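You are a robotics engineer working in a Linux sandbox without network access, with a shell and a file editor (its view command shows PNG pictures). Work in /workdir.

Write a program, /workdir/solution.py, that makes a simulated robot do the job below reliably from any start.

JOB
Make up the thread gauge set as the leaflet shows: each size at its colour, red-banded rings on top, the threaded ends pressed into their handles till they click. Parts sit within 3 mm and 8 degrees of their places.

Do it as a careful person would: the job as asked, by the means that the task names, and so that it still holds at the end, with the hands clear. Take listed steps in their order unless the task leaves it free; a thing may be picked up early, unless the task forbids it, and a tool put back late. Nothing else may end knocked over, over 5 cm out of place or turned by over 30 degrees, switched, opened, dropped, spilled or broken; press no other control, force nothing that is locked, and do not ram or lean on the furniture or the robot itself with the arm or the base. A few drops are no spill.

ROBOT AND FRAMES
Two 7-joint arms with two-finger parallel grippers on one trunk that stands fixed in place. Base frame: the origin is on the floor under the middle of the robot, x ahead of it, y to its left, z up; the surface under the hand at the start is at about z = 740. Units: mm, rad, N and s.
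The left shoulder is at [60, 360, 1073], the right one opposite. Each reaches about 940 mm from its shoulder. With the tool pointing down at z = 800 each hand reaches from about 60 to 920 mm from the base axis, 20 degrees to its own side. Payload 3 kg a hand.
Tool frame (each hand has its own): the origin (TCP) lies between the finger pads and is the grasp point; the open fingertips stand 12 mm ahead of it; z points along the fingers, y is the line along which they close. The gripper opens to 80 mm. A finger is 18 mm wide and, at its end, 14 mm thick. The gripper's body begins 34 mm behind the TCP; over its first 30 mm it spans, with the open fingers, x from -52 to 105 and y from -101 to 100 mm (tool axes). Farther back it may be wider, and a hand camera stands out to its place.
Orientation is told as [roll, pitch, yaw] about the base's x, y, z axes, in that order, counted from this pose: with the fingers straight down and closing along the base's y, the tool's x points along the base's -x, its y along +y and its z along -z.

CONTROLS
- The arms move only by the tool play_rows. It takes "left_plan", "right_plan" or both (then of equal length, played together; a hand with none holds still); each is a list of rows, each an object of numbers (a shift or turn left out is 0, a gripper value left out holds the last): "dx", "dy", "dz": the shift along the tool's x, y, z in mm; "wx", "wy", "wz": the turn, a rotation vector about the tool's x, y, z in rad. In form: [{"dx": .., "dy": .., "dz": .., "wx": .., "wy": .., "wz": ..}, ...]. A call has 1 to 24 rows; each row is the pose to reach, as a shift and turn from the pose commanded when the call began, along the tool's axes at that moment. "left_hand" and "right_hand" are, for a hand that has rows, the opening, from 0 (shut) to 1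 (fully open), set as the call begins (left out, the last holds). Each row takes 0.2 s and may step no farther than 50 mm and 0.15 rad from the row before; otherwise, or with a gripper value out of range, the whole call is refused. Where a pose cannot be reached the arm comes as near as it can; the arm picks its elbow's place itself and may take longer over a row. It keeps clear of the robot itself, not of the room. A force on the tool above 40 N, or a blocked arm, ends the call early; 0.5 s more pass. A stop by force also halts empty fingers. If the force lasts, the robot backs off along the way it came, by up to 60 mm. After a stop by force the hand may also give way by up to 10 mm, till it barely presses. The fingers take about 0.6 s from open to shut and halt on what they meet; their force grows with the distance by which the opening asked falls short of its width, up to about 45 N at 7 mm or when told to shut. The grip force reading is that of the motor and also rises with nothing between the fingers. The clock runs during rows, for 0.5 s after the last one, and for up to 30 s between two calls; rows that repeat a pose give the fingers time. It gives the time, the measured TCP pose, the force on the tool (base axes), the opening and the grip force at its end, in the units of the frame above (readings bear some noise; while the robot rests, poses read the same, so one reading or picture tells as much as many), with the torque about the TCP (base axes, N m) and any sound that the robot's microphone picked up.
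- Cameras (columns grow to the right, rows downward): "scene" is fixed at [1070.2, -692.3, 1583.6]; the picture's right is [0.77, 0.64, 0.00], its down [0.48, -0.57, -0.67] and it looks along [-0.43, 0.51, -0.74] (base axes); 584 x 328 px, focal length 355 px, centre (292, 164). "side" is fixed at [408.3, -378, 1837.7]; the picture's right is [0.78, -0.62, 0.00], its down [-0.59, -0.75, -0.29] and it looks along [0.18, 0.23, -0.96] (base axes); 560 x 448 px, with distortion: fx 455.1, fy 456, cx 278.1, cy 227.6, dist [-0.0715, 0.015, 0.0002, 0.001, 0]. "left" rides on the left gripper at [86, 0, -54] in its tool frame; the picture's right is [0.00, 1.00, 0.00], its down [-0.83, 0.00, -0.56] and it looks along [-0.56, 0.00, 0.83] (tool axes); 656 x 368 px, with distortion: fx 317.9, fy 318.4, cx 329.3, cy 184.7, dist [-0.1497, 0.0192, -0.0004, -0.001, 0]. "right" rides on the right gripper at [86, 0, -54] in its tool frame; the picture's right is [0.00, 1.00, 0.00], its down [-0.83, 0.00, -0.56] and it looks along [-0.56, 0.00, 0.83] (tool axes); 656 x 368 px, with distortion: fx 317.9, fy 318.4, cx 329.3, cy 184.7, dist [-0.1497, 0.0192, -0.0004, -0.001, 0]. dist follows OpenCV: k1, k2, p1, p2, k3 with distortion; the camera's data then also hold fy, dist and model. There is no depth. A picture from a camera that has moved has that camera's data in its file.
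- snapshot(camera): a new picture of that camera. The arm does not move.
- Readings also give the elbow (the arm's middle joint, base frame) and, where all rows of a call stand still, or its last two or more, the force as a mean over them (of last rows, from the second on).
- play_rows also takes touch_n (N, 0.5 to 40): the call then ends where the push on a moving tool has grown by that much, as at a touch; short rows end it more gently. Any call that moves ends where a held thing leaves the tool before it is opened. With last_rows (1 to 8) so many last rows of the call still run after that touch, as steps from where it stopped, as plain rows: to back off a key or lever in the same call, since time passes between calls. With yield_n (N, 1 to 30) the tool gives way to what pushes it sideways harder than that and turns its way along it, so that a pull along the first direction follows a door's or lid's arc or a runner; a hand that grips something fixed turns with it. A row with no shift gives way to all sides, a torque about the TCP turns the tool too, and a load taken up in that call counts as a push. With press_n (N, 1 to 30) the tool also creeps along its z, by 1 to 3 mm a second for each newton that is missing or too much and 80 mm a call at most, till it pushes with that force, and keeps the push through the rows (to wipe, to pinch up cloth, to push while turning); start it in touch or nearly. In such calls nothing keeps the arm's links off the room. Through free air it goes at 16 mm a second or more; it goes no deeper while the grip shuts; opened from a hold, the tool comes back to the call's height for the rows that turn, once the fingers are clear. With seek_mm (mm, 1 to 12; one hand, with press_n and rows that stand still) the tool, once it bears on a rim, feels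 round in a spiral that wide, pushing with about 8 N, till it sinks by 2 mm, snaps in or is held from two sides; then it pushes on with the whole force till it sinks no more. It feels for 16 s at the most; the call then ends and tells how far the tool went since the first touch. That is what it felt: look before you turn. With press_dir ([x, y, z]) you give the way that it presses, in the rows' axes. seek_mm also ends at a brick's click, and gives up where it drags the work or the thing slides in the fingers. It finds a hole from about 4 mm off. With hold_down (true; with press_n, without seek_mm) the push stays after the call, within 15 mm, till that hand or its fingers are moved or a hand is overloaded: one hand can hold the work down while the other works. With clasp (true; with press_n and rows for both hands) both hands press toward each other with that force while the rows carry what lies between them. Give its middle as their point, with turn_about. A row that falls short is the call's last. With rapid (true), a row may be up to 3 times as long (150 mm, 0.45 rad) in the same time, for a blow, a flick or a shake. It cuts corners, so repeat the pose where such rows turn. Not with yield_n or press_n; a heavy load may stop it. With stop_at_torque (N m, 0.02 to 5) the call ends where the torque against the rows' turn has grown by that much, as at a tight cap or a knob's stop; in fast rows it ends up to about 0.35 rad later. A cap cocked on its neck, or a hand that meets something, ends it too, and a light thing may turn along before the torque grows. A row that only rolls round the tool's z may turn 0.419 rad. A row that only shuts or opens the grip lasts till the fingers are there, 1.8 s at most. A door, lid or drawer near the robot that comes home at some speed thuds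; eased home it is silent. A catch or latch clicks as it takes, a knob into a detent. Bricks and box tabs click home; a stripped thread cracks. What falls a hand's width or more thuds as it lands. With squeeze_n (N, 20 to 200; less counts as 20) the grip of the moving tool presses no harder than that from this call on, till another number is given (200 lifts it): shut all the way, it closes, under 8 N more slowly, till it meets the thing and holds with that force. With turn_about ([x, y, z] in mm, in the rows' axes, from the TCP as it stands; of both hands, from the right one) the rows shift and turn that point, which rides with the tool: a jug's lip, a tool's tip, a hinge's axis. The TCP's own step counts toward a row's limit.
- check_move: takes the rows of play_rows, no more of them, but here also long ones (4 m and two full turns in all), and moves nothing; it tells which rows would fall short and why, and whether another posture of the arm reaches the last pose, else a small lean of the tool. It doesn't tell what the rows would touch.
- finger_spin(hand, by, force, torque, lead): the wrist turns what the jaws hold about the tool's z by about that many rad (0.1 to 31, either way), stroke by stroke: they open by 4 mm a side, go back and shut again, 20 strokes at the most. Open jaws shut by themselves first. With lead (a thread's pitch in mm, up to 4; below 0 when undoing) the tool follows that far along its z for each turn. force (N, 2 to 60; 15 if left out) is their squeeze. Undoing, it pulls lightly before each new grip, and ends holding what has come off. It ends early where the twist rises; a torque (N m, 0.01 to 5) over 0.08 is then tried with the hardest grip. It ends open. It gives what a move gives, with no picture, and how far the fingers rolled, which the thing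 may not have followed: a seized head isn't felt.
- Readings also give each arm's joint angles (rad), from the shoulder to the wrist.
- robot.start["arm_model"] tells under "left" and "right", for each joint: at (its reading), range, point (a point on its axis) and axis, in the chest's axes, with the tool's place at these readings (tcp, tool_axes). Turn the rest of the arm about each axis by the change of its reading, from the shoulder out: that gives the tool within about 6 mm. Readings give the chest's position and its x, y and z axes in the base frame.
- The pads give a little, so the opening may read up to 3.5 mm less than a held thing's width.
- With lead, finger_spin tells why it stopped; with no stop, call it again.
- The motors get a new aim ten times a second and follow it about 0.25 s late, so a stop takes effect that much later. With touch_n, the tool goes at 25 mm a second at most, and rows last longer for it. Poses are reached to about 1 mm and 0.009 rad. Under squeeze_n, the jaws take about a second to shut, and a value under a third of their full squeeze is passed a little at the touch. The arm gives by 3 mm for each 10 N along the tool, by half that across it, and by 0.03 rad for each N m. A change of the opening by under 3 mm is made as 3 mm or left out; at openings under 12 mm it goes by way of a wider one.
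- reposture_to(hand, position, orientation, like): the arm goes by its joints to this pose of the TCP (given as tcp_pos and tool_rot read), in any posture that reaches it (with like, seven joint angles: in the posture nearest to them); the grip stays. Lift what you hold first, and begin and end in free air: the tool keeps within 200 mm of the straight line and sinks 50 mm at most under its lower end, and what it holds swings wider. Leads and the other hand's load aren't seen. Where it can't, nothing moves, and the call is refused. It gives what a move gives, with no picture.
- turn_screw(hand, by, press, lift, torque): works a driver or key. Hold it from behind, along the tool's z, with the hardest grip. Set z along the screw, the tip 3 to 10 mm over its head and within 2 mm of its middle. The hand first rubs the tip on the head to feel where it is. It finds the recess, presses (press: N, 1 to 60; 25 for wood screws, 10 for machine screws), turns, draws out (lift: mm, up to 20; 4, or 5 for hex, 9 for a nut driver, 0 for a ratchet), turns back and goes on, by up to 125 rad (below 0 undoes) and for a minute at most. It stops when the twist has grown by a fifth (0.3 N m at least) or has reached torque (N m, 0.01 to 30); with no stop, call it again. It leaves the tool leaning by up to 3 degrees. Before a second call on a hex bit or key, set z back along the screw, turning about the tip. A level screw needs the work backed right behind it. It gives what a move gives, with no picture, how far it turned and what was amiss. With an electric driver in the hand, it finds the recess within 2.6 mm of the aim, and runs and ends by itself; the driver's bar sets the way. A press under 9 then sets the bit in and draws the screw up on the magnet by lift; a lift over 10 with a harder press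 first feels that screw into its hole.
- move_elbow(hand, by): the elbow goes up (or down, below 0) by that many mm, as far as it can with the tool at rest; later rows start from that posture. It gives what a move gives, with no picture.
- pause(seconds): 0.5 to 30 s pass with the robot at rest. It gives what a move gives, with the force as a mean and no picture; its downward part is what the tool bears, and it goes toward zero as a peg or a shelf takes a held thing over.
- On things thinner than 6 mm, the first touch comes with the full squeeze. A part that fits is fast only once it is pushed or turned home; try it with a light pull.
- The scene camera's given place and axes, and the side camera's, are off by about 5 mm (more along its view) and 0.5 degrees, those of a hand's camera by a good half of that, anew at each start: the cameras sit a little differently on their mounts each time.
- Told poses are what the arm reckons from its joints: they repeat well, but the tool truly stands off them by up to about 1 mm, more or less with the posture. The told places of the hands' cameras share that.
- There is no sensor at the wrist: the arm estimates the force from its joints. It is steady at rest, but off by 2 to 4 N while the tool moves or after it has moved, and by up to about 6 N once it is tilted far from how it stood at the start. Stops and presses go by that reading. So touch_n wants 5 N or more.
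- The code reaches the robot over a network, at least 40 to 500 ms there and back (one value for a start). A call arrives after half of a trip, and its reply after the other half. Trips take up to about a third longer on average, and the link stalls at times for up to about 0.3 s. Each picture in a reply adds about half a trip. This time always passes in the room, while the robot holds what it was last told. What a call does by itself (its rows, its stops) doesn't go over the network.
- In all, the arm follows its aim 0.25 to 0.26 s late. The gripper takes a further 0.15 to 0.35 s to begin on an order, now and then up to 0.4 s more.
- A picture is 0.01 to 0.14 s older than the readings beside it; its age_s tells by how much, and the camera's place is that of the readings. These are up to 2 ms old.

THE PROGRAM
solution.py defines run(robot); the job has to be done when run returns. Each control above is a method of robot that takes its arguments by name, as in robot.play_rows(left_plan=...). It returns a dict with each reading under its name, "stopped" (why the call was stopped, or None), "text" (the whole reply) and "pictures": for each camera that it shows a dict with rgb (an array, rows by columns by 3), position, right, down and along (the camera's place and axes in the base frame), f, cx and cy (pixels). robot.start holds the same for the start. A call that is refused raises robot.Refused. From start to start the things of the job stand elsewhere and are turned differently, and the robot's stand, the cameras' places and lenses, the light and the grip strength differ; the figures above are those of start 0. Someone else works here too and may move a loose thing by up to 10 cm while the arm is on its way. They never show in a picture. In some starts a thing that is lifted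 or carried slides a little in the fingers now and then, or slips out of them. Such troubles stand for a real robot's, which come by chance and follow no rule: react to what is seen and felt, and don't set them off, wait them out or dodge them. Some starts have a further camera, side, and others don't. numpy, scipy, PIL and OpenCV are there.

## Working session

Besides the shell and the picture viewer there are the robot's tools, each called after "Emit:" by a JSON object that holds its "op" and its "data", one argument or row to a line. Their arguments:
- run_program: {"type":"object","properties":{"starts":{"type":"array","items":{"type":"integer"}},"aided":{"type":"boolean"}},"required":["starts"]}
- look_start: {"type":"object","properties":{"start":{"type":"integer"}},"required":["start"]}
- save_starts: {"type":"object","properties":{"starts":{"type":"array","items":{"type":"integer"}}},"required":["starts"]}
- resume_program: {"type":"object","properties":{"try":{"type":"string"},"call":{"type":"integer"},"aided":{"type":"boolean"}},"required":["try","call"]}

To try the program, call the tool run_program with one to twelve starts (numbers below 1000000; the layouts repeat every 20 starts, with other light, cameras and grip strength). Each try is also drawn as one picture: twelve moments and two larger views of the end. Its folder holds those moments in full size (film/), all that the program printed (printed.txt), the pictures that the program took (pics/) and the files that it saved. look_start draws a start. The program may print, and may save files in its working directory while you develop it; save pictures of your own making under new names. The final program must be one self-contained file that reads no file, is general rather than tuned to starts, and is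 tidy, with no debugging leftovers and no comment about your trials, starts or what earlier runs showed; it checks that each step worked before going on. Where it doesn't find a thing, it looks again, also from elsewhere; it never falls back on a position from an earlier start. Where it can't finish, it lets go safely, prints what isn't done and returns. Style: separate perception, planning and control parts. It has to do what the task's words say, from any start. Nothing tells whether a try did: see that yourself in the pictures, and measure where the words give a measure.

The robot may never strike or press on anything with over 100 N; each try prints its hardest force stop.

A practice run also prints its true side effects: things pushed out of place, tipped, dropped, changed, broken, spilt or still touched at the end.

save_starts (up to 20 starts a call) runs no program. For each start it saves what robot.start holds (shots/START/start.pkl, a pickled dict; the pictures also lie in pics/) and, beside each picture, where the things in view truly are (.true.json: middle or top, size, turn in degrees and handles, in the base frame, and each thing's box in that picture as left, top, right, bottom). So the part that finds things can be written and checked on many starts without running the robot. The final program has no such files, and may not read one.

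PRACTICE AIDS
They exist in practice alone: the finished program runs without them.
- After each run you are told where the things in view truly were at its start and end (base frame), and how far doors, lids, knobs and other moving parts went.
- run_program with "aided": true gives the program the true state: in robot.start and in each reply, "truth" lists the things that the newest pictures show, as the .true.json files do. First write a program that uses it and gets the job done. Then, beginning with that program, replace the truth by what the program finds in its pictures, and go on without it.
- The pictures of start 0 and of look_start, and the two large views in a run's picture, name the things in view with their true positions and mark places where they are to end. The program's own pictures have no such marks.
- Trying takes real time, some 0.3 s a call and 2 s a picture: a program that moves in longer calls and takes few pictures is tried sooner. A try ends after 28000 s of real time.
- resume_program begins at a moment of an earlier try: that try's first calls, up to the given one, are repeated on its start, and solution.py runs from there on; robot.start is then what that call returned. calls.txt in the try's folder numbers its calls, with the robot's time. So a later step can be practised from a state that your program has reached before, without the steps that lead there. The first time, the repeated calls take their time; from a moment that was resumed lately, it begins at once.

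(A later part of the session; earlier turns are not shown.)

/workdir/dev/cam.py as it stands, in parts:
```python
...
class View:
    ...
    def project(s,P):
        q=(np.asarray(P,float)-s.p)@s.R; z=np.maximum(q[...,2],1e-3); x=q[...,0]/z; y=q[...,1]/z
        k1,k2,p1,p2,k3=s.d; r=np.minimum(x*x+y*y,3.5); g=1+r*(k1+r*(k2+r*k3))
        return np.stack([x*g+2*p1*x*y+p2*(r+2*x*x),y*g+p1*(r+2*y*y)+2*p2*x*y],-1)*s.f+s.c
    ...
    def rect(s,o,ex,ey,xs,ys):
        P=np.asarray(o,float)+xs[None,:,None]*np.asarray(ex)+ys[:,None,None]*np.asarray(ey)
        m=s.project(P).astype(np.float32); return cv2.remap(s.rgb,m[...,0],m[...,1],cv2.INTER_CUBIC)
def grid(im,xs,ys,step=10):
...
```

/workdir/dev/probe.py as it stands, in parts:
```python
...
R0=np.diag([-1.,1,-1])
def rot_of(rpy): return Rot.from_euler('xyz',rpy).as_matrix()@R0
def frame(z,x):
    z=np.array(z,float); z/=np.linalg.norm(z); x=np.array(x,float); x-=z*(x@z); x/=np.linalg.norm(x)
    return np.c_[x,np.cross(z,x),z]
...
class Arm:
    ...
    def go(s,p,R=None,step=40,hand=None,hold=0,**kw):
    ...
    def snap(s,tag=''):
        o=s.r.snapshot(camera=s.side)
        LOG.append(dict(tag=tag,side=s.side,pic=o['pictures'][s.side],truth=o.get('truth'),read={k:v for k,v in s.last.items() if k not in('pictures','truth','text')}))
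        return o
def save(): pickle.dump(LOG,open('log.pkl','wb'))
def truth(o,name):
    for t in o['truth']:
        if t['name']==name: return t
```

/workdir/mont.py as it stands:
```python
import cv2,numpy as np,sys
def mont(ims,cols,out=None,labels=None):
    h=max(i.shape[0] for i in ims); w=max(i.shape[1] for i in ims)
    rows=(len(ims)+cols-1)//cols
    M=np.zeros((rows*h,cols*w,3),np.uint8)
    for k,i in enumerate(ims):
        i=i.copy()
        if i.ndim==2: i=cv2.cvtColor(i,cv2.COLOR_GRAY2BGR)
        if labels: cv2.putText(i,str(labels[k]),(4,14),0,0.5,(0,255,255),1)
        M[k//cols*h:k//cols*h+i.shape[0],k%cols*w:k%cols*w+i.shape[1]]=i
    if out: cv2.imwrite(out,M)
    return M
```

View /workdir/v/a.png

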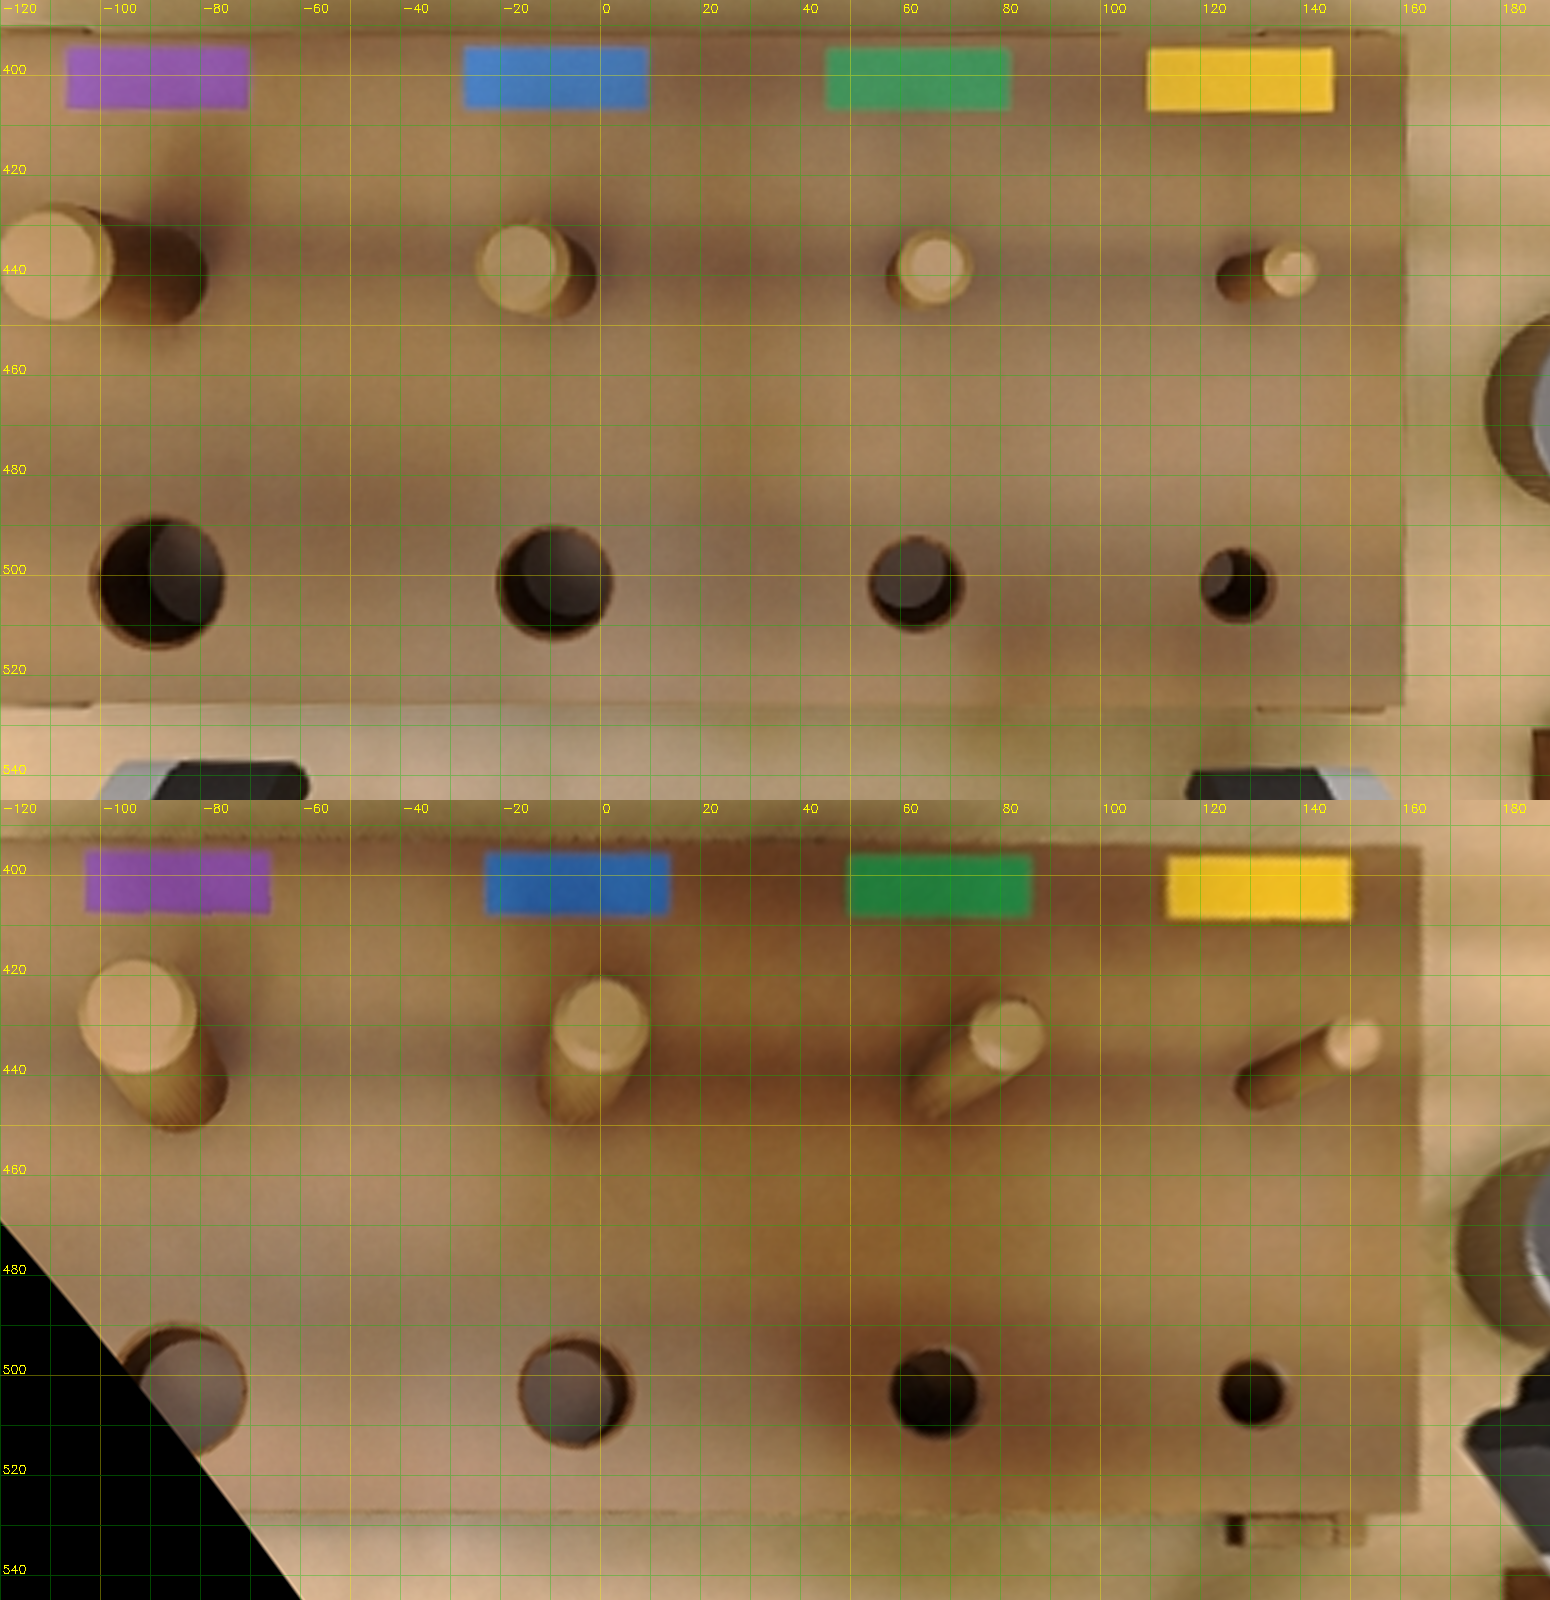

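```bash
cd /workdir; cat > dev/edges.py <<'E'
import numpy as np, cv2
from cam import *
def measure(view,P,Q,reach=5,want=None,img=None):
    "P contour points, Q points just outside. returns uv, normal, strength"
    u=view.project(P[0]); t=view.project(P[1])-u; t/=np.linalg.norm(t,axis=1)[:,None]+1e-9
    n=np.c_[t[:,1],-t[:,0]]; n*=np.sign(((view.project(Q)-u)*n).sum(1))[:,None]
    s=np.arange(-reach-1,reach+1.01,0.5)
    m=(u[:,None]+s[None,:,None]*n[:,None]).astype(np.float32)
    im=cv2.GaussianBlur(view.rgb.astype(np.float32),(0,0),0.7) if img is None else img
    pr=cv2.remap(im,m[...,0],m[...,1],cv2.INTER_CUBIC)
    g=pr[:,2:]-pr[:,:-2]
    r=np.linalg.norm(g,axis=2) if want is None else g@(np.array(want)/np.linalg.norm(want))
    k=r[:,1:-1].argmax(1)+1; i=np.arange(len(u))
    a,b,c=r[i,k-1],r[i,k],r[i,k+1]
    off=s[k+1]+0.5*np.clip(0.5*(a-c)/np.minimum(a-2*b+c,-1e-6),-1,1)
    h,w=view.rgb.shape[:2]
    ok=(u[:,0]>6)&(u[:,0]<w-6)&(u[:,1]>6)&(u[:,1]<h-6)&~((u[:,1]>265)&((abs(u[:,0]-150)<95)|(abs(u[:,0]-505)<95)))
    return u+off[:,None]*n,n,b*ok
def circle(c,r,n=36,ex=(1,0,0),ey=(0,1,0)):
    a=np.arange(n)*2*np.pi/n; ex=np.array(ex,float); ey=np.array(ey,float)
    d=np.cos(a)[:,None]*ex+np.sin(a)[:,None]*ey; t=-np.sin(a)[:,None]*ex+np.cos(a)[:,None]*ey
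    P=np.array(c)+r*d; return P,P+0.2*t,P+0.3*d
def rectc(c,hx,hy,n=(4,10)):
    P=[];T=[];N=[]
    for s in(-1,1):
        for v in np.linspace(-.85,.85,n[1]): P.append([s*hx,v*hy,0]);T.append([0,1,0]);N.append([s,0,0])
        for v in np.linspace(-.6,.6,n[0]): P.append([v*hx,s*hy,0]);T.append([1,0,0]);N.append([0,s,0])
    P=np.array(P)+c; return P,P+0.2*np.array(T),P+0.3*np.array(N)
E
cat > dev/ba.py <<'E'
import sys; sys.path.insert(0,'dev')
from edges import *; import pickle,copy
from scipy.optimize import least_squares
from mont import mont
L=[l for l in pickle.load(open('runs/005_start11/log.pkl','rb')) if l['tag']=='stand']
V=[View(l['pic']) for l in L]
G=dict(y0=127.,y1=64,y2=-7,y3=-86,xp=401,hx=6,hy=18,xh=502,dr=0.5,xg=441,z=776,yaw=0,h0=29,h1=32,h2=35,h3=38,r0=3.5,r1=5,r2=6.5,r3=8)
K=list(G); x=np.r_[list(G.values()),np.zeros(6+6*len(V))]
COL=[(235,190,40),(50,140,80),(50,110,190),(140,75,165)]; W=np.array([150,110,75])
def model(x):
    g=dict(zip(K,x)); out=[]
    R=Rot.from_rotvec([0,0,g['yaw']]).as_matrix(); o=np.array([450,20,0])
    for i in range(4):
        y=g['y%d'%i]
        out.append((rectc(np.array([g['xp'],y,g['z']]),g['hx'],g['hy']),W-COL[i],1))
        out.append((circle([g['xh'],y,g['z']-1],6+2*i+g['dr']),(1,1,1),0.5))
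        out.append((circle([g['xg'],y,g['z']+g['h%d'%i]],g['r%d'%i]),(-1,-1,-1.5),0.3))
    return [([(p-o)@R.T+o for p in c],w,k) for c,w,k in out]
def views(x):
    he=x[len(K):len(K)+6]; out=[]
    for j,v in enumerate(V):
        d=x[len(K)+6+6*j:][:6]; v=copy.copy(v)
        v.p=v.p+v.R@he[:3]+d[:3]; v.R=Rot.from_rotvec(d[3:]*1e-3).as_matrix()@v.R@Rot.from_rotvec(he[3:]*1e-3).as_matrix(); out.append(v)
    return out
for it,reach in enumerate([10,8,5,3,2,2,1.5]):
    M=model(x); obs=[[measure(v,c[:2],c[2],reach,w) for c,w,k in M] for v in views(x)]
    def res(x):
        M=model(x); r=[]
        for v,ob in zip(views(x),obs):
            for (c,w,k),(u,n,s) in zip(M,ob): r.append(((v.project(c[0])-u)*n).sum(1)*(s>6)*k*(it>1 or k>0.4)/0.3)
        pr=np.r_[x[len(K):][:6]/[3,3,3,6,6,6],(x[len(K)+6:].reshape(-1,6)/[.3,.3,.3,1,1,1]).ravel()]
        r=np.concatenate(r); return np.r_[r/(1+(r/(2*reach/1.5))**2)**.25,pr*2,0.02*(x[:len(K)]-list(G.values()))]
    x=least_squares(res,x,max_nfev=6).x
print({k:round(v,2) for k,v in zip(K,x)}); print(x[len(K):].reshape(-1,6).round(2))
ims=[]
for v in views(x):
    im=cv2.resize(v.rgb[...,::-1],None,fx=3,fy=3,interpolation=cv2.INTER_CUBIC)
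    for c,w,k in model(x):
        for u in v.project(c[0]): cv2.circle(im,tuple(((u*3+1)).round().astype(int)),1,(0,0,255),-1)
    ims.append(im)
pickle.dump(views(x),open('v/views11.pkl','wb'))
mont([ims[1][:750,:1800],ims[6][150:800,:1800]],1,'v/a.png')
E
PYTHONPATH=. python3 dev/ba.py
```

```text
Traceback (most recent call last):
  File "/workdir/dev/ba.py", line 2, in <module>
    from edges import *; import pickle,copy
    ^^^^^^^^^^^^^^^^^^^
  File "/workdir/dev/edges.py", line 1, in <module>
    import numpy as np, cv2
ModuleNotFoundError: No module named 'cv2'
```

View /workdir/v/a.png

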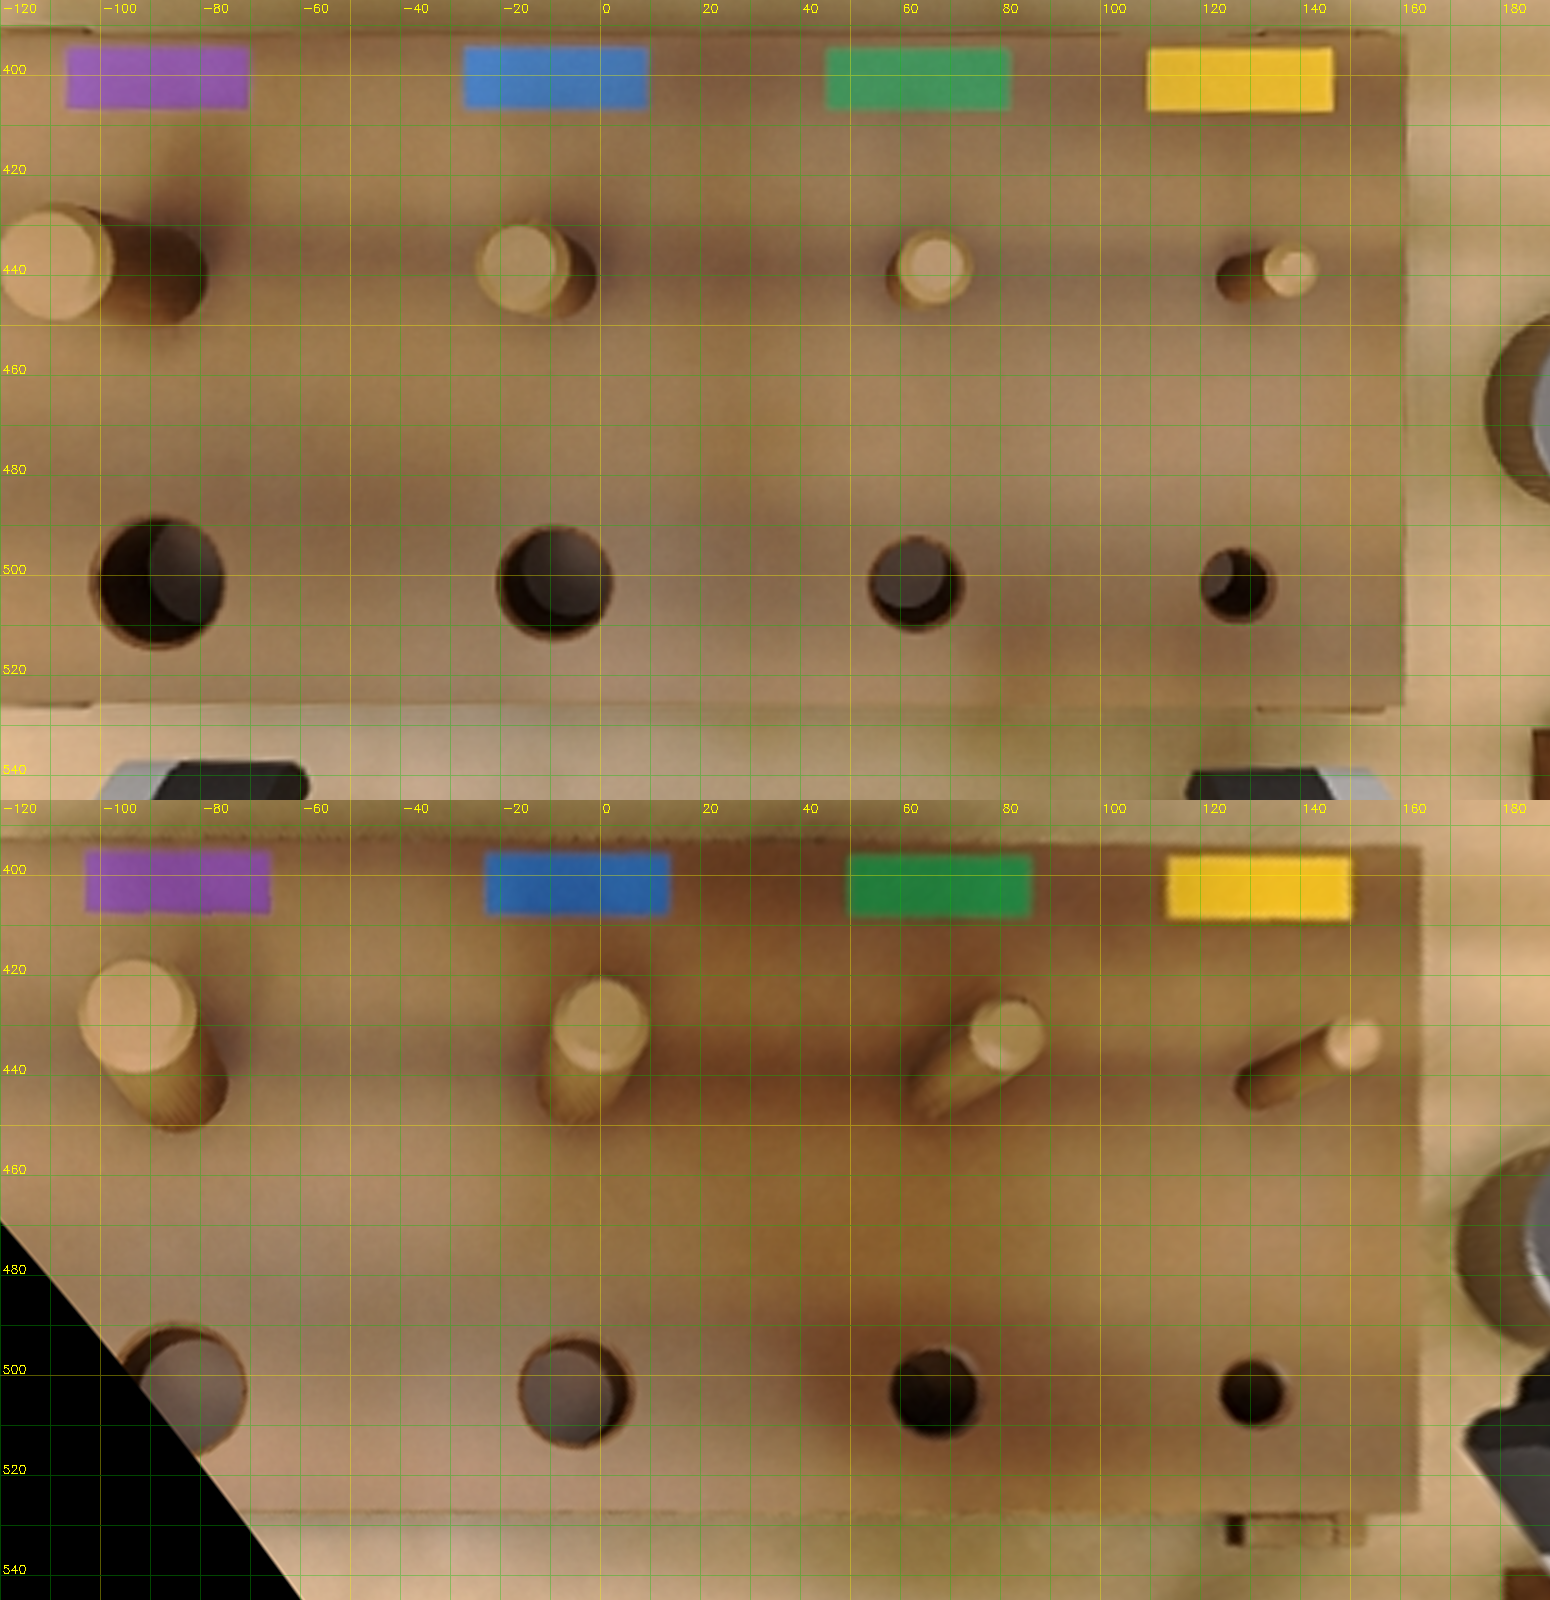

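```bash
cd /workdir; cp mont.py dev/; time python3 dev/ba.py
```

```text
{'y0': np.float64(129.02), 'y1': np.float64(65.35), 'y2': np.float64(-6.38), 'y3': np.float64(-85.02), 'xp': np.float64(401.55), 'hx': np.float64(6.08), 'hy': np.float64(18.2), 'xh': np.float64(501.97), 'dr': np.float64(1.02), 'xg': np.float64(442.06), 'z': np.float64(778.28), 'yaw': np.float64(-0.0), 'h0': np.float64(20.97), 'h1': np.float64(24.31), 'h2': np.float64(27.76), 'h3': np.float64(31.02), 'r0': np.float64(3.89), 'r1': np.float64(5.65), 'r2': np.float64(7.14), 'r3': np.float64(9.04)}
[[ 3.05 -0.81 -0.3  -4.57 -3.8   0.29]
 [ 0.01  0.12 -0.04  0.02 -0.15 -0.16]
 [-0.04 -0.08  0.12  0.15 -1.04 -0.24]
 [-0.01 -0.02  0.23 -0.24 -0.35  0.06]
 [ 0.01 -0.05 -0.19  0.07 -0.81  0.08]
 [ 0.01  0.12 -0.1   0.55  0.12  0.24]
 [-0.05 -0.09  0.    0.23 -0.16  0.04]
 [ 0.07 -0.   -0.02  0.65 -0.19 -0.12]]
real	0m11.352s
user	0m14.609s
sys	0m0.731s
```

```bash
cd /workdir; python3 - <<'E'
import sys; sys.path.insert(0,'dev')
from cam import *
import pickle
from mont import mont
V=pickle.load(open('v/views11.pkl','rb'))
ys=np.arange(-110,150,0.17); zs=np.arange(822,770,-0.17)
a=grid(V[1].rect([442,0,0],[0,1,0],[0,0,1],ys,zs),ys,zs,5)
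xs=np.arange(430,515,0.17)
b=grid(V[6].rect([0,0,778],[0,1,0],[1,0,0],ys,xs),ys,xs,5)
cv2.imwrite('v/a.png',np.vstack([a,b]))
E
```

```text
(no output)
```

View /workdir/v/a.png

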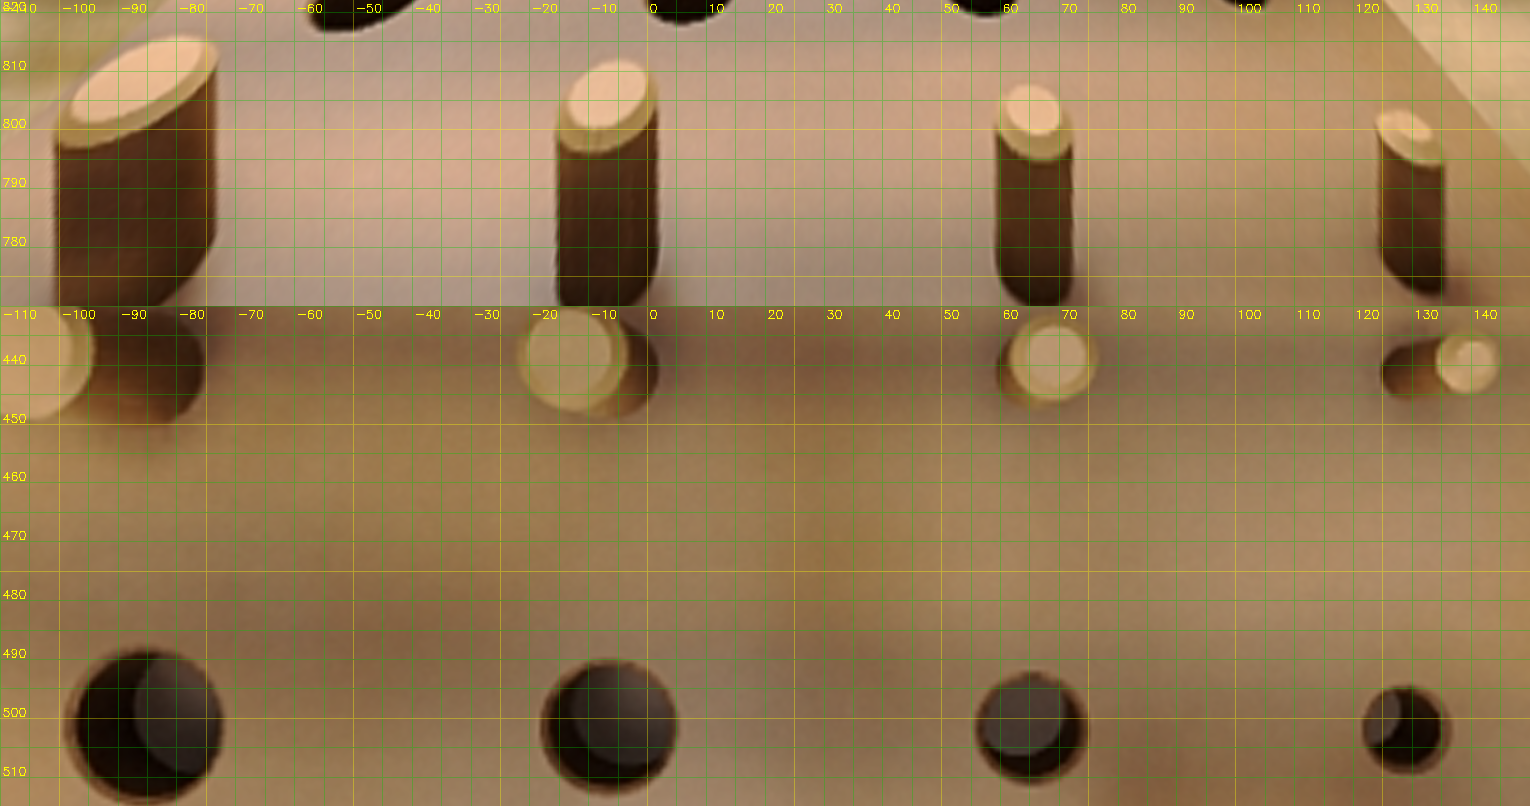

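```bash
cd /workdir; cat >> dev/probe.py <<'E'
def tr(o,name):
    t=truth(o,name); print('   TRUTH',name,t and (t['centre'],t['yaw'],t['tilt']))
def tool(az,tilt,cam_up=True):
    "tool pointing down, leaning by tilt toward azimuth az"
    h=np.array([np.cos(az),np.sin(az),0]); z=np.sin(tilt)*h+np.cos(tilt)*np.array([0,0,-1.])
    return frame(z,h if cam_up else -h)
E
cat > solution.py <<'E'
import sys; sys.path.insert(0,'/workdir/dev')
from probe import *
def run(robot):
    L=Arm(robot,'left'); Rr=Arm(robot,'right')
    Rr.go([450,-450,1000],R0)
    Y=rot_of([0,0,-1.571])
    n='sixteen millimetre go ring'
    L.go([468,215,900],R0,hand=0.75); L.snap('pre')
    L.go([468,215,830],Y); L.snap('pre')
    L.go([468,215,766],Y,step=20,touch_n=8); L.snap('open')
    L.go([468,215,766],Y,hand=0,hold=5); tr(L.snap('ring'),n)
    L.go([468,215,850],Y); tr(L.snap('ring'),n)
    L.go([442+1.5,65.35,850],Y); L.snap('ring')
    L.go([442+1.5,65.35,822],Y); tr(L.snap('ring'),n)
    o=L.go([442+1.5,65.35,791],Y,step=3,touch_n=8); tr(L.snap('ring'),n); print(o['text'])
    o=L.go(L.p,Y,press_n=10,seek_mm=4,press_dir=[0,0,1]); tr(L.snap('ring'),n); print(o['text'])
    L.go(L.p,Y,hand=0.7,hold=3)
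    L.go(L.p+[0,0,100],Y); tr(L.snap('ring'),n)
    n='green plug gauge handle'
    H=rot_of([0,0,np.radians(114-90-60)])
    L.go([562,132,900],H,hand=0.5); L.snap('pre')
    L.go([562,132,815],H,step=20,touch_n=8); L.snap('open')
    L.go([562,132,815],H,hand=0,hold=5); tr(L.snap('handle'),n)
    L.go([562,132,890],H); tr(L.snap('handle'),n)
    L.go([502+1.5,65.35,890],R0)
    L.go([502+1.5,65.35,846],R0); tr(L.snap('handle'),n)
    o=L.go([502+1.5,65.35,812],step=3,touch_n=8); tr(L.snap('handle'),n)
    o=L.go(L.p,press_n=10,seek_mm=4); tr(L.snap('handle'),n); print(o['text'])
    L.go(L.p,hand=0.45,hold=3)
    L.go(L.p+[0,0,100]); o=L.snap('handle'); tr(o,n)
    top=truth(o,n)['foot_top_z'][1]
    n='sixteen millimetre go end'
    az=np.radians(-86); a=np.array([np.cos(az),np.sin(az),0]); T=tool(az,0.785)
    c=np.array([375,364,760.]); p=c-7*a+[0,0,8]
    L.go(p+[0,0,120],tool(az,0),hand=0.45); L.snap('pre')
    L.go(p+[0,0,80],T); L.snap('pre')
    L.go(p+[0,0,20],T); L.snap('pre')
    L.go(p-[0,0,4],T,step=3,touch_n=6); L.snap('open')
    L.go(p,T); L.snap('open')
    L.go(p,T,hand=0,hold=5); tr(L.snap('end'),n)
    L.go(p+[0,0,150],T); tr(L.snap('end'),n)
    tip=T.T@(c+20.5*a-p)
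    L.go([450,200,950],tool(az,0))
    L.go([450,150,950],tool(az+1.57,0))
    L.go([450,100,950],tool(az+3.14,0))
    I=tool(az,0.785,False)
    print('axis',I@T.T@a)
    goal=np.array([502,65.35,top])-I@tip
    L.go(goal+[0,0,50],I); tr(L.snap('end'),n)
    L.go(goal+[0,0,4],I); tr(L.snap('end'),n)
    o=L.go(goal-[0,0,16],I,step=2,touch_n=8); tr(L.snap('end'),n); print(o['text'])
    o=L.go(L.p,press_n=25,seek_mm=4,press_dir=list(L.R.T@[0,0,-1])); tr(L.snap('end'),n); print(o['text'])
    L.go(L.p,hand=0.45,hold=3)
    L.go(L.p+[0,0,80]); tr(L.snap('end'),n)
    save()
E
```

```text
(no output)
```

Emit:
{"op": "run_program", "data": {
  "starts": [11],
  "aided": true
}}

```text
start 11: the program ran to its end; ended at 117 s after 68 calls; force stops 2, the hardest at 77 N; side effects: gaugeset end16 on the floor; picture: runs/006_start11/film.png
truly, at the start (base frame, mm): twelve millimetre go ring middle [310.0, 151.0, 747.0], turned 96.0 degrees; twelve millimetre no-go ring middle [428.0, 282.0, 757.0], turned 157.0 degrees; yellow plug gauge handle middle [555.0, 290.0, 791.0], turned -90.0 degrees; sixteen millimetre go ring middle [468.0, 215.0, 760.0], turned -90.0 degrees; sixteen millimetre no-go ring middle [294.0, 252.0, 746.0], turned -16.0 degrees; green plug gauge handle middle [562.0, 132.0, 789.0], turned 114.0 degrees; twenty millimetre go ring middle [288.0, -168.0, 749.0], turned 168.0 degrees; twenty millimetre no-go ring middle [468.0, -273.0, 758.0], turned -90.0 degrees; blue plug gauge handle middle [555.0, -340.0, 764.0], turned 3.0 degrees; twenty-four millimetre go ring middle [468.0, -185.0, 762.0], turned -90.0 degrees; twenty-four millimetre no-go ring middle [350.0, -271.0, 759.0], turned -116.0 degrees; purple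 plug gauge handle middle [555.0, -190.0, 791.0], turned -90.0 degrees; twelve millimetre go end middle [472.0, 401.0, 758.0], turned -90.0 degrees; sixteen millimetre go end middle [375.0, 364.0, 760.0], turned 4.0 degrees; twenty millimetre go end middle [505.0, -350.0, 775.0], turned -90.0 degrees; twenty-four millimetre go end middle [448.0, -380.0, 764.0], turned -30.0 degrees
truly, at the end (base frame, mm): twelve millimetre go ring middle [302.0, 151.0, 747.0], turned 95.0 degrees; twelve millimetre no-go ring middle [419.0, 283.0, 757.0], turned 158.0 degrees; yellow plug gauge handle middle [546.0, 293.0, 791.0], turned -89.0 degrees; sixteen millimetre go ring middle [437.0, 67.0, 786.0], turned -89.0 degrees; sixteen millimetre no-go ring middle [294.0, 252.0, 746.0], turned -16.0 degrees; green plug gauge handle middle [497.0, 67.0, 800.0], turned 152.0 degrees; twenty millimetre go ring middle [288.0, -168.0, 749.0], turned 168.0 degrees; twenty millimetre no-go ring middle [466.0, -271.0, 758.0], turned -89.0 degrees; blue plug gauge handle middle [555.0, -337.0, 764.0], turned 4.0 degrees; twenty-four millimetre go ring middle [465.0, -183.0, 762.0], turned -89.0 degrees; twenty-four millimetre no-go ring middle [348.0, -271.0, 759.0], turned -115.0 degrees; purple plug gauge handle middle [552.0, -187.0, 791.0], turned -89.0 degrees; twelve millimetre go end middle [459.0, 402.0, 758.0], turned -89.0 degrees; sixteen millimetre go end middle [313.0, 291.0, 8.0], turned 33.0 degrees; twenty millimetre go end middle [504.0, -348.0, 775.0], turned -89.0 degrees; twenty-four millimetre go end middle [448.0, -379.0, 764.0], turned -30.0 degrees
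int angles: [-1.194, -1.724, 1.318, 2.447, 1.48, 1.878, 2.075]
left_elbow: [18.0, 37.1, 1044.9]
left hand out of reach, approached as far as the arm can: row 1 (row 1: joint 2, 7 at its end (1 is at the shoulder); short by 7.0 mm and 0.087 rad)
right_tcp_pos: [449.7, -449.7, 999.8]
right_tool_rot: [0.0, 0.0, 0.0]
right_force: [0.5, -0.8, -0.1]
right_wrist_torque: [-0.08, 0.21, 0.08]
right_finger_gap: 80.1
right_grip_force: 0.1
right_joint angles: [0.0, -0.36, -0.229, 2.641, -0.106, 0.855, -0.145]
right_elbow: [23.9, -379.0, 1397.0]
left joints allow a turn about the tool's z of: [5.76, 0.0]
chest position: [0.1, 0.0, 1073.2]
chest axes: [[1.0, 0.0, -0.0001], [0.0, 1.0, 0.0], [0.0001, 0.0, 1.0]]
stops so far: 2, the hardest at 77 N
go l [453.2 176.2 949. ] err [ -0.2   0.8 -35.5] [ 0.001  0.002 -0.011] F [0.2, 0.0, -0.3] gap 22.4 0.0 None 9.6 112.2 {'left hand out of reach, approached as far as the arm can': 'row 1 (row 1: joint 2, 7 at its end (1 is at the shoulder); short by 0.0 mm and 0.0 rad)', 'stops so far': '2, the hardest at 77 N'}
   TRUTH sixteen millimetre go end ([313.0, 291.0, 8.0], 33.0, 90)
clock: 112.2
left_tcp_pos: [453.0, 177.0, 913.5]
left_tool_rot: [0.028, -0.011, 2.555]
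left_force: [0.2, 0.0, -0.3]
left_mean force: [0.08, -0.35, -0.49]
left_wrist_torque: [-0.14, 0.03, 0.2]
left_finger_gap: 22.4
left_grip_force: 0.0
left_joint angles: [-1.164, -1.728, 1.412, 2.471, 1.55, 1.822, 2.073]
left_elbow: [9.8, 39.0, 1036.1]
left hand out of reach, approached as far as the arm can: row 1 (row 1: joint 2, 7 at its end (1 is at the shoulder); short by 0.0 mm and 0.0 rad)
right_tcp_pos: [449.6, -449.8, 999.9]
right_tool_rot: [0.0, 0.0, 0.0]
right_force: [0.5, -0.8, -0.1]
right_mean force: [0.4, -0.83, -0.08]
right_wrist_torque: [-0.08, 0.22, 0.06]
right_finger_gap: 80.1
right_grip_force: 0.0
right_joint angles: [0.0, -0.36, -0.229, 2.641, -0.106, 0.855, -0.145]
right_elbow: [23.9, -379.0, 1397.0]
left joints allow a turn about the tool's z of: [5.76, 0.0]
chest position: [0.0, 0.0, 1073.2]
chest axes: [[1.0, 0.0, 0.0], [0.0, 1.0, 0.0], [0.0, 0.0, 1.0]]
stops so far: 2, the hardest at 77 N
go l [453.  177.  913.5] err [0. 0. 0.] [0. 0. 0.] F [0.2, 0.0, -0.3] gap 36.4 0.0 None 1.8 115.0 {'stops so far': '2, the hardest at 77 N'}
go l [453.  177.  993.5] err [-0.2 -0.6 -0.5] [-0.001 -0.002  0.001] F [0.5, 0.6, -2.6] gap 36.4 0.0 None 1.0 116.2 {'stops so far': '2, the hardest at 77 N'}
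   TRUTH sixteen millimetre go end ([313.0, 291.0, 8.0], 33.0, 90)
```

```bash
cd /workdir; D=$(ls -d runs/*/ | tail -1); grep -v "^left_\|^right_\|^chest\|^clock\|joints allow" $D/printed.txt | cut -c1-420 | sed 's/  */ /g'
```

```text
go r [ 450. -450. 1000.] err [ 0. -0.7 -0.3] [ 0.003 -0.002 0.002] F [0.4, 2.5, -0.2] gap 80.1 0.0 None 1.8 2.3 {}
go l [468. 215. 900.] err [-0.5 -0.2 0.1] [ 0. -0.002 0. ] F [-0.1, -0.8, -1.1] gap 59.8 0.1 None 1.4 4.2 {}
go l [468. 215. 830.] err [0.1 0. 0.2] [ 0.002 0.002 -0.005] F [-1.4, -0.3, 0.5] gap 59.8 0.0 None 2.7 8.0 {}
go l [468. 215. 766.] err [ 0.5 0. -0.1] [0.002 0.002 0. ] F [-0.9, -0.6, -1.8] gap 59.8 0.0 None 2.9 11.9 {}
go l [468. 215. 766.] err [ 0.5 -0.1 0.1] [0.002 0.002 0. ] F [-1.4, -0.7, -1.4] gap 43.8 37.9 None 6.0 14.9 {}
 TRUTH sixteen millimetre go ring ([468.0, 215.0, 760.0], -90.0, 0)
go l [468. 215. 850.] err [-0.1 0.3 -0.6] [0.002 0.003 0. ] F [0.2, -0.2, -3.9] gap 43.8 38.4 None 3.8 16.9 {}
 TRUTH sixteen millimetre go ring ([468.0, 215.0, 844.0], -90.0, 0)
go l [443.5 65.4 850. ] err [ 0.4 -0.2 -0.5] [0.002 0.002 0. ] F [-1.5, 0.4, -1.6] gap 43.8 38.3 None 2.5 19.1 {}
go l [443.5 65.4 822. ] err [ 0. -0. -0.5] [0.002 0.002 0. ] F [-0.7, -1.8, -1.9] gap 43.8 37.4 None 1.6 20.6 {}
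 TRUTH sixteen millimetre go ring ([444.0, 66.0, 816.0], -90.0, 0)
go l [443.5 65.4 791. ] err [ 0.1 0.2 25.2] [0.002 0.002 0. ] F [-0.1, -1.4, -3.5] gap 43.8 38.7 stopped in row 4 (left hand): the force on the tool changed by as much as was asked; the commanded pose now lies on the row's line, as far along as the tool got 2.6 22.8 {}
 TRUTH sixteen millimetre go ring ([444.0, 66.0, 810.0], -90.0, 0)
stopped in row 4 (left hand): the force on the tool changed by as much as was asked; the commanded pose now lies on the row's line, as far along as the tool got
go l [443.6 65.5 816.2] err [ -0.7 -0.3 -24.2] [-0.002 0.002 -0.003] F [-1.4, -0.8, -0.4] gap 43.8 38.0 stopped in row 1 (left hand): it sank and bears again, or is held from two sides; the commanded pose is now the measured one 12.5 26.9 {'the left tool went since the first touch': [0.1, 0.0, -23.3]}
 TRUTH sixteen millimetre go ring ([443.0, 65.0, 786.0], -90.0, 0)
the left tool went since the first touch: [0.1, 0.0, -23.3]
stopped in row 1 (left hand): it sank and bears again, or is held from two sides; the commanded pose is now the measured one
go l [442.9 65.2 792. ] err [ 0. -0.1 0. ] [-0.002 0.002 -0.003] F [-0.8, -1.0, -0.3] gap 56.0 0.1 None 3.7 29.0 {}
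go l [442.9 65.2 892. ] err [0.1 0.3 0.1] [-0.003 0.002 -0.002] F [1.1, 0.3, -2.7] gap 56.0 0.1 None 1.1 30.5 {}
 TRUTH sixteen millimetre go ring ([443.0, 65.0, 786.0], -90.0, 0)
go l [562. 132. 900.] err [-0.2 0.9 0.4] [-0.002 0.001 0.005] F [-2.5, -1.6, -0.1] gap 39.9 0.0 None 1.9 33.2 {}
go l [562. 132. 815.] err [0. 0.1 0.2] [0. 0. 0.] F [-1.2, -0.5, -0.4] gap 39.9 0.0 None 3.4 38.0 {}
go l [562. 132. 815.] err [-0.1 -0.1 0.5] [0. 0. 0.002] F [-1.8, -1.7, -0.5] gap 21.0 38.4 None 7.0 41.0 {}
 TRUTH green plug gauge handle ([562.0, 132.0, 790.0], 114.0, 0)
go l [562. 132. 890.] err [-0.1 0.6 -1. ] [-0. 0.003 0.002] F [0.5, 0.0, -3.0] gap 21.0 37.3 None 4.2 42.8 {}
 TRUTH green plug gauge handle ([562.0, 132.0, 865.0], 114.0, 0)
go l [503.5 65.4 890. ] err [ 0.5 0.7 -0.3] [-0. -0.005 -0.002] F [0.8, 0.9, 0.0] gap 21.0 38.2 None 3.0 45.2 {}
go l [503.5 65.4 846. ] err [ 0.4 0.4 -0.1] [-0. -0.005 -0.005] F [0.0, 0.6, -0.3] gap 21.0 38.1 None 2.1 46.4 {}
 TRUTH green plug gauge handle ([504.0, 66.0, 820.0], 150.0, 0)
go l [503.5 65.4 812. ] err [-0.3 -0.2 26.7] [-0. -0.002 -0.007] F [-2.5, -1.2, -0.5] gap 21.0 38.3 stopped in row 5 (left hand): the force on the tool changed by as much as was asked; the commanded pose now lies on the row's line, as far along as the tool got 4.6 48.8 {}
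 TRUTH green plug gauge handle ([503.0, 65.0, 813.0], 150.0, 0)
go l [503.2 65.1 838.7] err [ 2.2 -0.3 -13.2] [0.01 0.012 0.039] F [-7.4, 5.3, 8.2] gap 21.0 38.2 None 74.9 67.6 {'the left tool went since the first touch': [2.1, -0.3, -0.6]}
 TRUTH green plug gauge handle ([504.0, 65.0, 801.0], 152.0, 2)
the left tool went since the first touch: [2.1, -0.3, -0.6]
go l [505.4 64.8 825.5] err [-0.2 -0.4 0. ] [-0.001 -0.001 -0.002] F [-1.4, -1.1, -0.7] gap 36.0 0.0 None 5.9 70.4 {}
go l [505.4 64.8 925.5] err [ 0.2 -0.8 -2.9] [-0.01 -0.01 -0.002] F [0.4, -0.5, -0.6] gap 36.0 0.1 None 1.2 71.9 {}
 TRUTH green plug gauge handle ([503.0, 65.0, 800.0], 152.0, 0)
go l [374.5 371. 888. ] err [-0.2 -0.2 -0.3] [ 0.002 -0.002 0. ] F [-1.1, -1.3, -1.1] gap 36.0 0.1 None 2.8 75.8 {}
go l [374.5 371. 848. ] err [ 1.2 -0.4 -0.1] [ 0.001 -0.006 -0.002] F [1.8, -0.2, -0.9] gap 36.0 0.1 None 1.7 78.4 {}
go l [374.5 371. 788. ] err [ 0.3 -0.2 -0.6] [ 0.001 -0.006 -0.002] F [0.3, -0.7, -1.0] gap 36.0 0.1 None 1.0 80.2 {}
go l [374.5 371. 764. ] err [-0.1 0. 19.9] [ 0.003 -0.005 -0.002] F [-1.2, 1.4, 1.4] gap 36.0 0.0 stopped in row 3 (left hand): the force on the tool changed by as much as was asked; the commanded pose now lies on the row's line, as far along as the tool got 2.4 82.3 {}
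go l [374.5 371. 768. ] err [ 1.4 1.2 15. ] [-0.011 -0.03 -0.006] F [0.1, -1.1, 4.5] gap 36.0 0.3 stopped in row 1 (left hand): the force on the tool passed its limit at 49 N (the readings are from after the stop); the commanded pose is now the measured one 5.2 84.0 {'stops so far': '1, the hardest at 49 N'}
go l [374.5 371. 768. ] err [ 9.8 2.1 15.4] [-0.012 -0.051 0.001] F [0.0, -0.5, 6.0] gap 22.4 0.2 stopped in row 2 (left hand): the force on the tool passed its limit at 77 N (the readings are from after the stop); the commanded pose is now the measured one 6.2 85.8 {'stops so far': '2, the hardest at 77 N'}
 TRUTH sixteen millimetre go end ([313.0, 361.0, 754.0], 171.0, 95)
go l [374.5 371. 918. ] err [ 1.2 0.6 -0.5] [ 0. 0.01 -0.003] F [-2.6, -2.0, -0.5] gap 22.4 0.1 None 3.8 88.0 {'heard': 'thud, thud', 'stops so far': '2, the hardest at 77 N'}
 TRUTH sixteen millimetre go end ([367.0, 326.0, 8.0], -147.0, 90)
go l [450. 200. 950.] err [ 1.5 0.6 -0.5] [0.004 0.007 0.003] F [-0.7, 0.4, -0.1] gap 22.4 0.0 None 2.0 90.6 {'stops so far': '2, the hardest at 77 N'}
go l [450. 150. 950.] err [ 2.1 23.3 -1.4] [-0.008 0.007 -0.663] F [-0.3, -1.5, -0.4] gap 22.4 0.1 None 2.3 93.6 {'left hand out of reach, approached as far as the arm can': 'row 8 (row 8: joint 2, 7 at its end (1 is at the shoulder); short by 6.0 mm and 0.14 rad)', 'stops so far': '2, the hardest at 77 N'}
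go l [450. 100. 950.] err [ 2.3 74.1 0.2] [-0.013 -0. -2.233] F [0.2, -1.8, -0.4] gap 22.4 0.0 None 0.9 94.7 {'left hand out of reach, approached as far as the arm can': 'row 1 (row 1: joint 2, 7 at its end (1 is at the shoulder); short by 6.0 mm and 0.14 rad)', 'stops so far': '2, the hardest at 77 N'}
axis [-5.55489433e-05 7.94386899e-04 -9.99999683e-01]
go l [501.4 73.3 915.5] err [-49.1 100.9 34.7] [ 0.465 -0.837 -2.083] F [0.7, -1.8, -1.1] gap 22.4 0.1 None 0.8 95.7 {'left hand out of reach, approached as far as the arm can': 'row 1 (row 1: joint 2, 7 at its end (1 is at the shoulder); short by 7.0 mm and 0.122 rad)', 'stops so far': '2, the hardest at 77 N'}
 TRUTH sixteen millimetre go end ([313.0, 291.0, 8.0], 33.0, 90)
go l [501.4 73.3 869.5] err [-48.8 101.7 80.8] [ 0.459 -0.833 -2.086] F [0.3, -2.0, -0.8] gap 22.4 0.0 None 1.0 97.3 {'left hand out of reach, approached as far as the arm can': 'row 1 (row 1: joint 2, 7 at its end (1 is at the shoulder); short by 8.0 mm and 0.122 rad)', 'stops so far': '2, the hardest at 77 N'}
 TRUTH sixteen millimetre go end ([313.0, 291.0, 8.0], 33.0, 90)
go l [501.4 73.3 849.5] err [-48.2 102.9 99.5] [ 0.454 -0.834 -2.072] F [0.7, -1.7, -1.4] gap 22.4 0.0 None 1.0 98.9 {'left hand out of reach, approached as far as the arm can': 'row 1 (row 1: joint 2, 7 at its end (1 is at the shoulder); short by 7.0 mm and 0.087 rad)', 'stops so far': '2, the hardest at 77 N'}
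 TRUTH sixteen millimetre go end ([313.0, 291.0, 8.0], 33.0, 90)
left hand out of reach, approached as far as the arm can: row 1 (row 1: joint 2, 7 at its end (1 is at the shoulder); short by 7.0 mm and 0.087 rad)
stops so far: 2, the hardest at 77 N
go l [453.2 176.2 949. ] err [ -0.2 0.8 -35.5] [ 0.001 0.002 -0.011] F [0.2, 0.0, -0.3] gap 22.4 0.0 None 9.6 112.2 {'left hand out of reach, approached as far as the arm can': 'row 1 (row 1: joint 2, 7 at its end (1 is at the shoulder); short by 0.0 mm and 0.0 rad)', 'stops so far': '2, the hardest at 77 N'}
 TRUTH sixteen millimetre go end ([313.0, 291.0, 8.0], 33.0, 90)
left hand out of reach, approached as far as the arm can: row 1 (row 1: joint 2, 7 at its end (1 is at the shoulder); short by 0.0 mm and 0.0 rad)
stops so far: 2, the hardest at 77 N
go l [453. 177. 913.5] err [0. 0. 0.] [0. 0. 0.] F [0.2, 0.0, -0.3] gap 36.4 0.0 None 1.8 115.0 {'stops so far': '2, the hardest at 77 N'}
go l [453. 177. 993.5] err [-0.2 -0.6 -0.5] [-0.001 -0.002 0.001] F [0.5, 0.6, -2.6] gap 36.4 0.0 None 1.0 116.2 {'stops so far': '2, the hardest at 77 N'}
 TRUTH sixteen millimetre go end ([313.0, 291.0, 8.0], 33.0, 90)
```

```bash
cd /workdir; python3 - <<'E'
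import cv2,pickle
from mont import mont
L=pickle.load(open('runs/006_start11/log.pkl','rb'))
print([(i,l['tag']) for i,l in enumerate(L)])
k=[2,4,6,9,11,13,14,17,19]
mont([L[i]['pic']['rgb'][...,::-1] for i in k+[18,20,21]],3,'v/a.png',k+[18,20,21])
E
```

```text
[(0, 'pre'), (1, 'pre'), (2, 'open'), (3, 'ring'), (4, 'ring'), (5, 'ring'), (6, 'ring'), (7, 'ring'), (8, 'ring'), (9, 'ring'), (10, 'pre'), (11, 'open'), (12, 'handle'), (13, 'handle'), (14, 'handle'), (15, 'handle'), (16, 'handle'), (17, 'handle'), (18, 'pre'), (19, 'pre'), (20, 'pre'), (21, 'open'), (22, 'open'), (23, 'end'), (24, 'end'), (25, 'end'), (26, 'end'), (27, 'end'), (28, 'end'), (29, 'end')]
```

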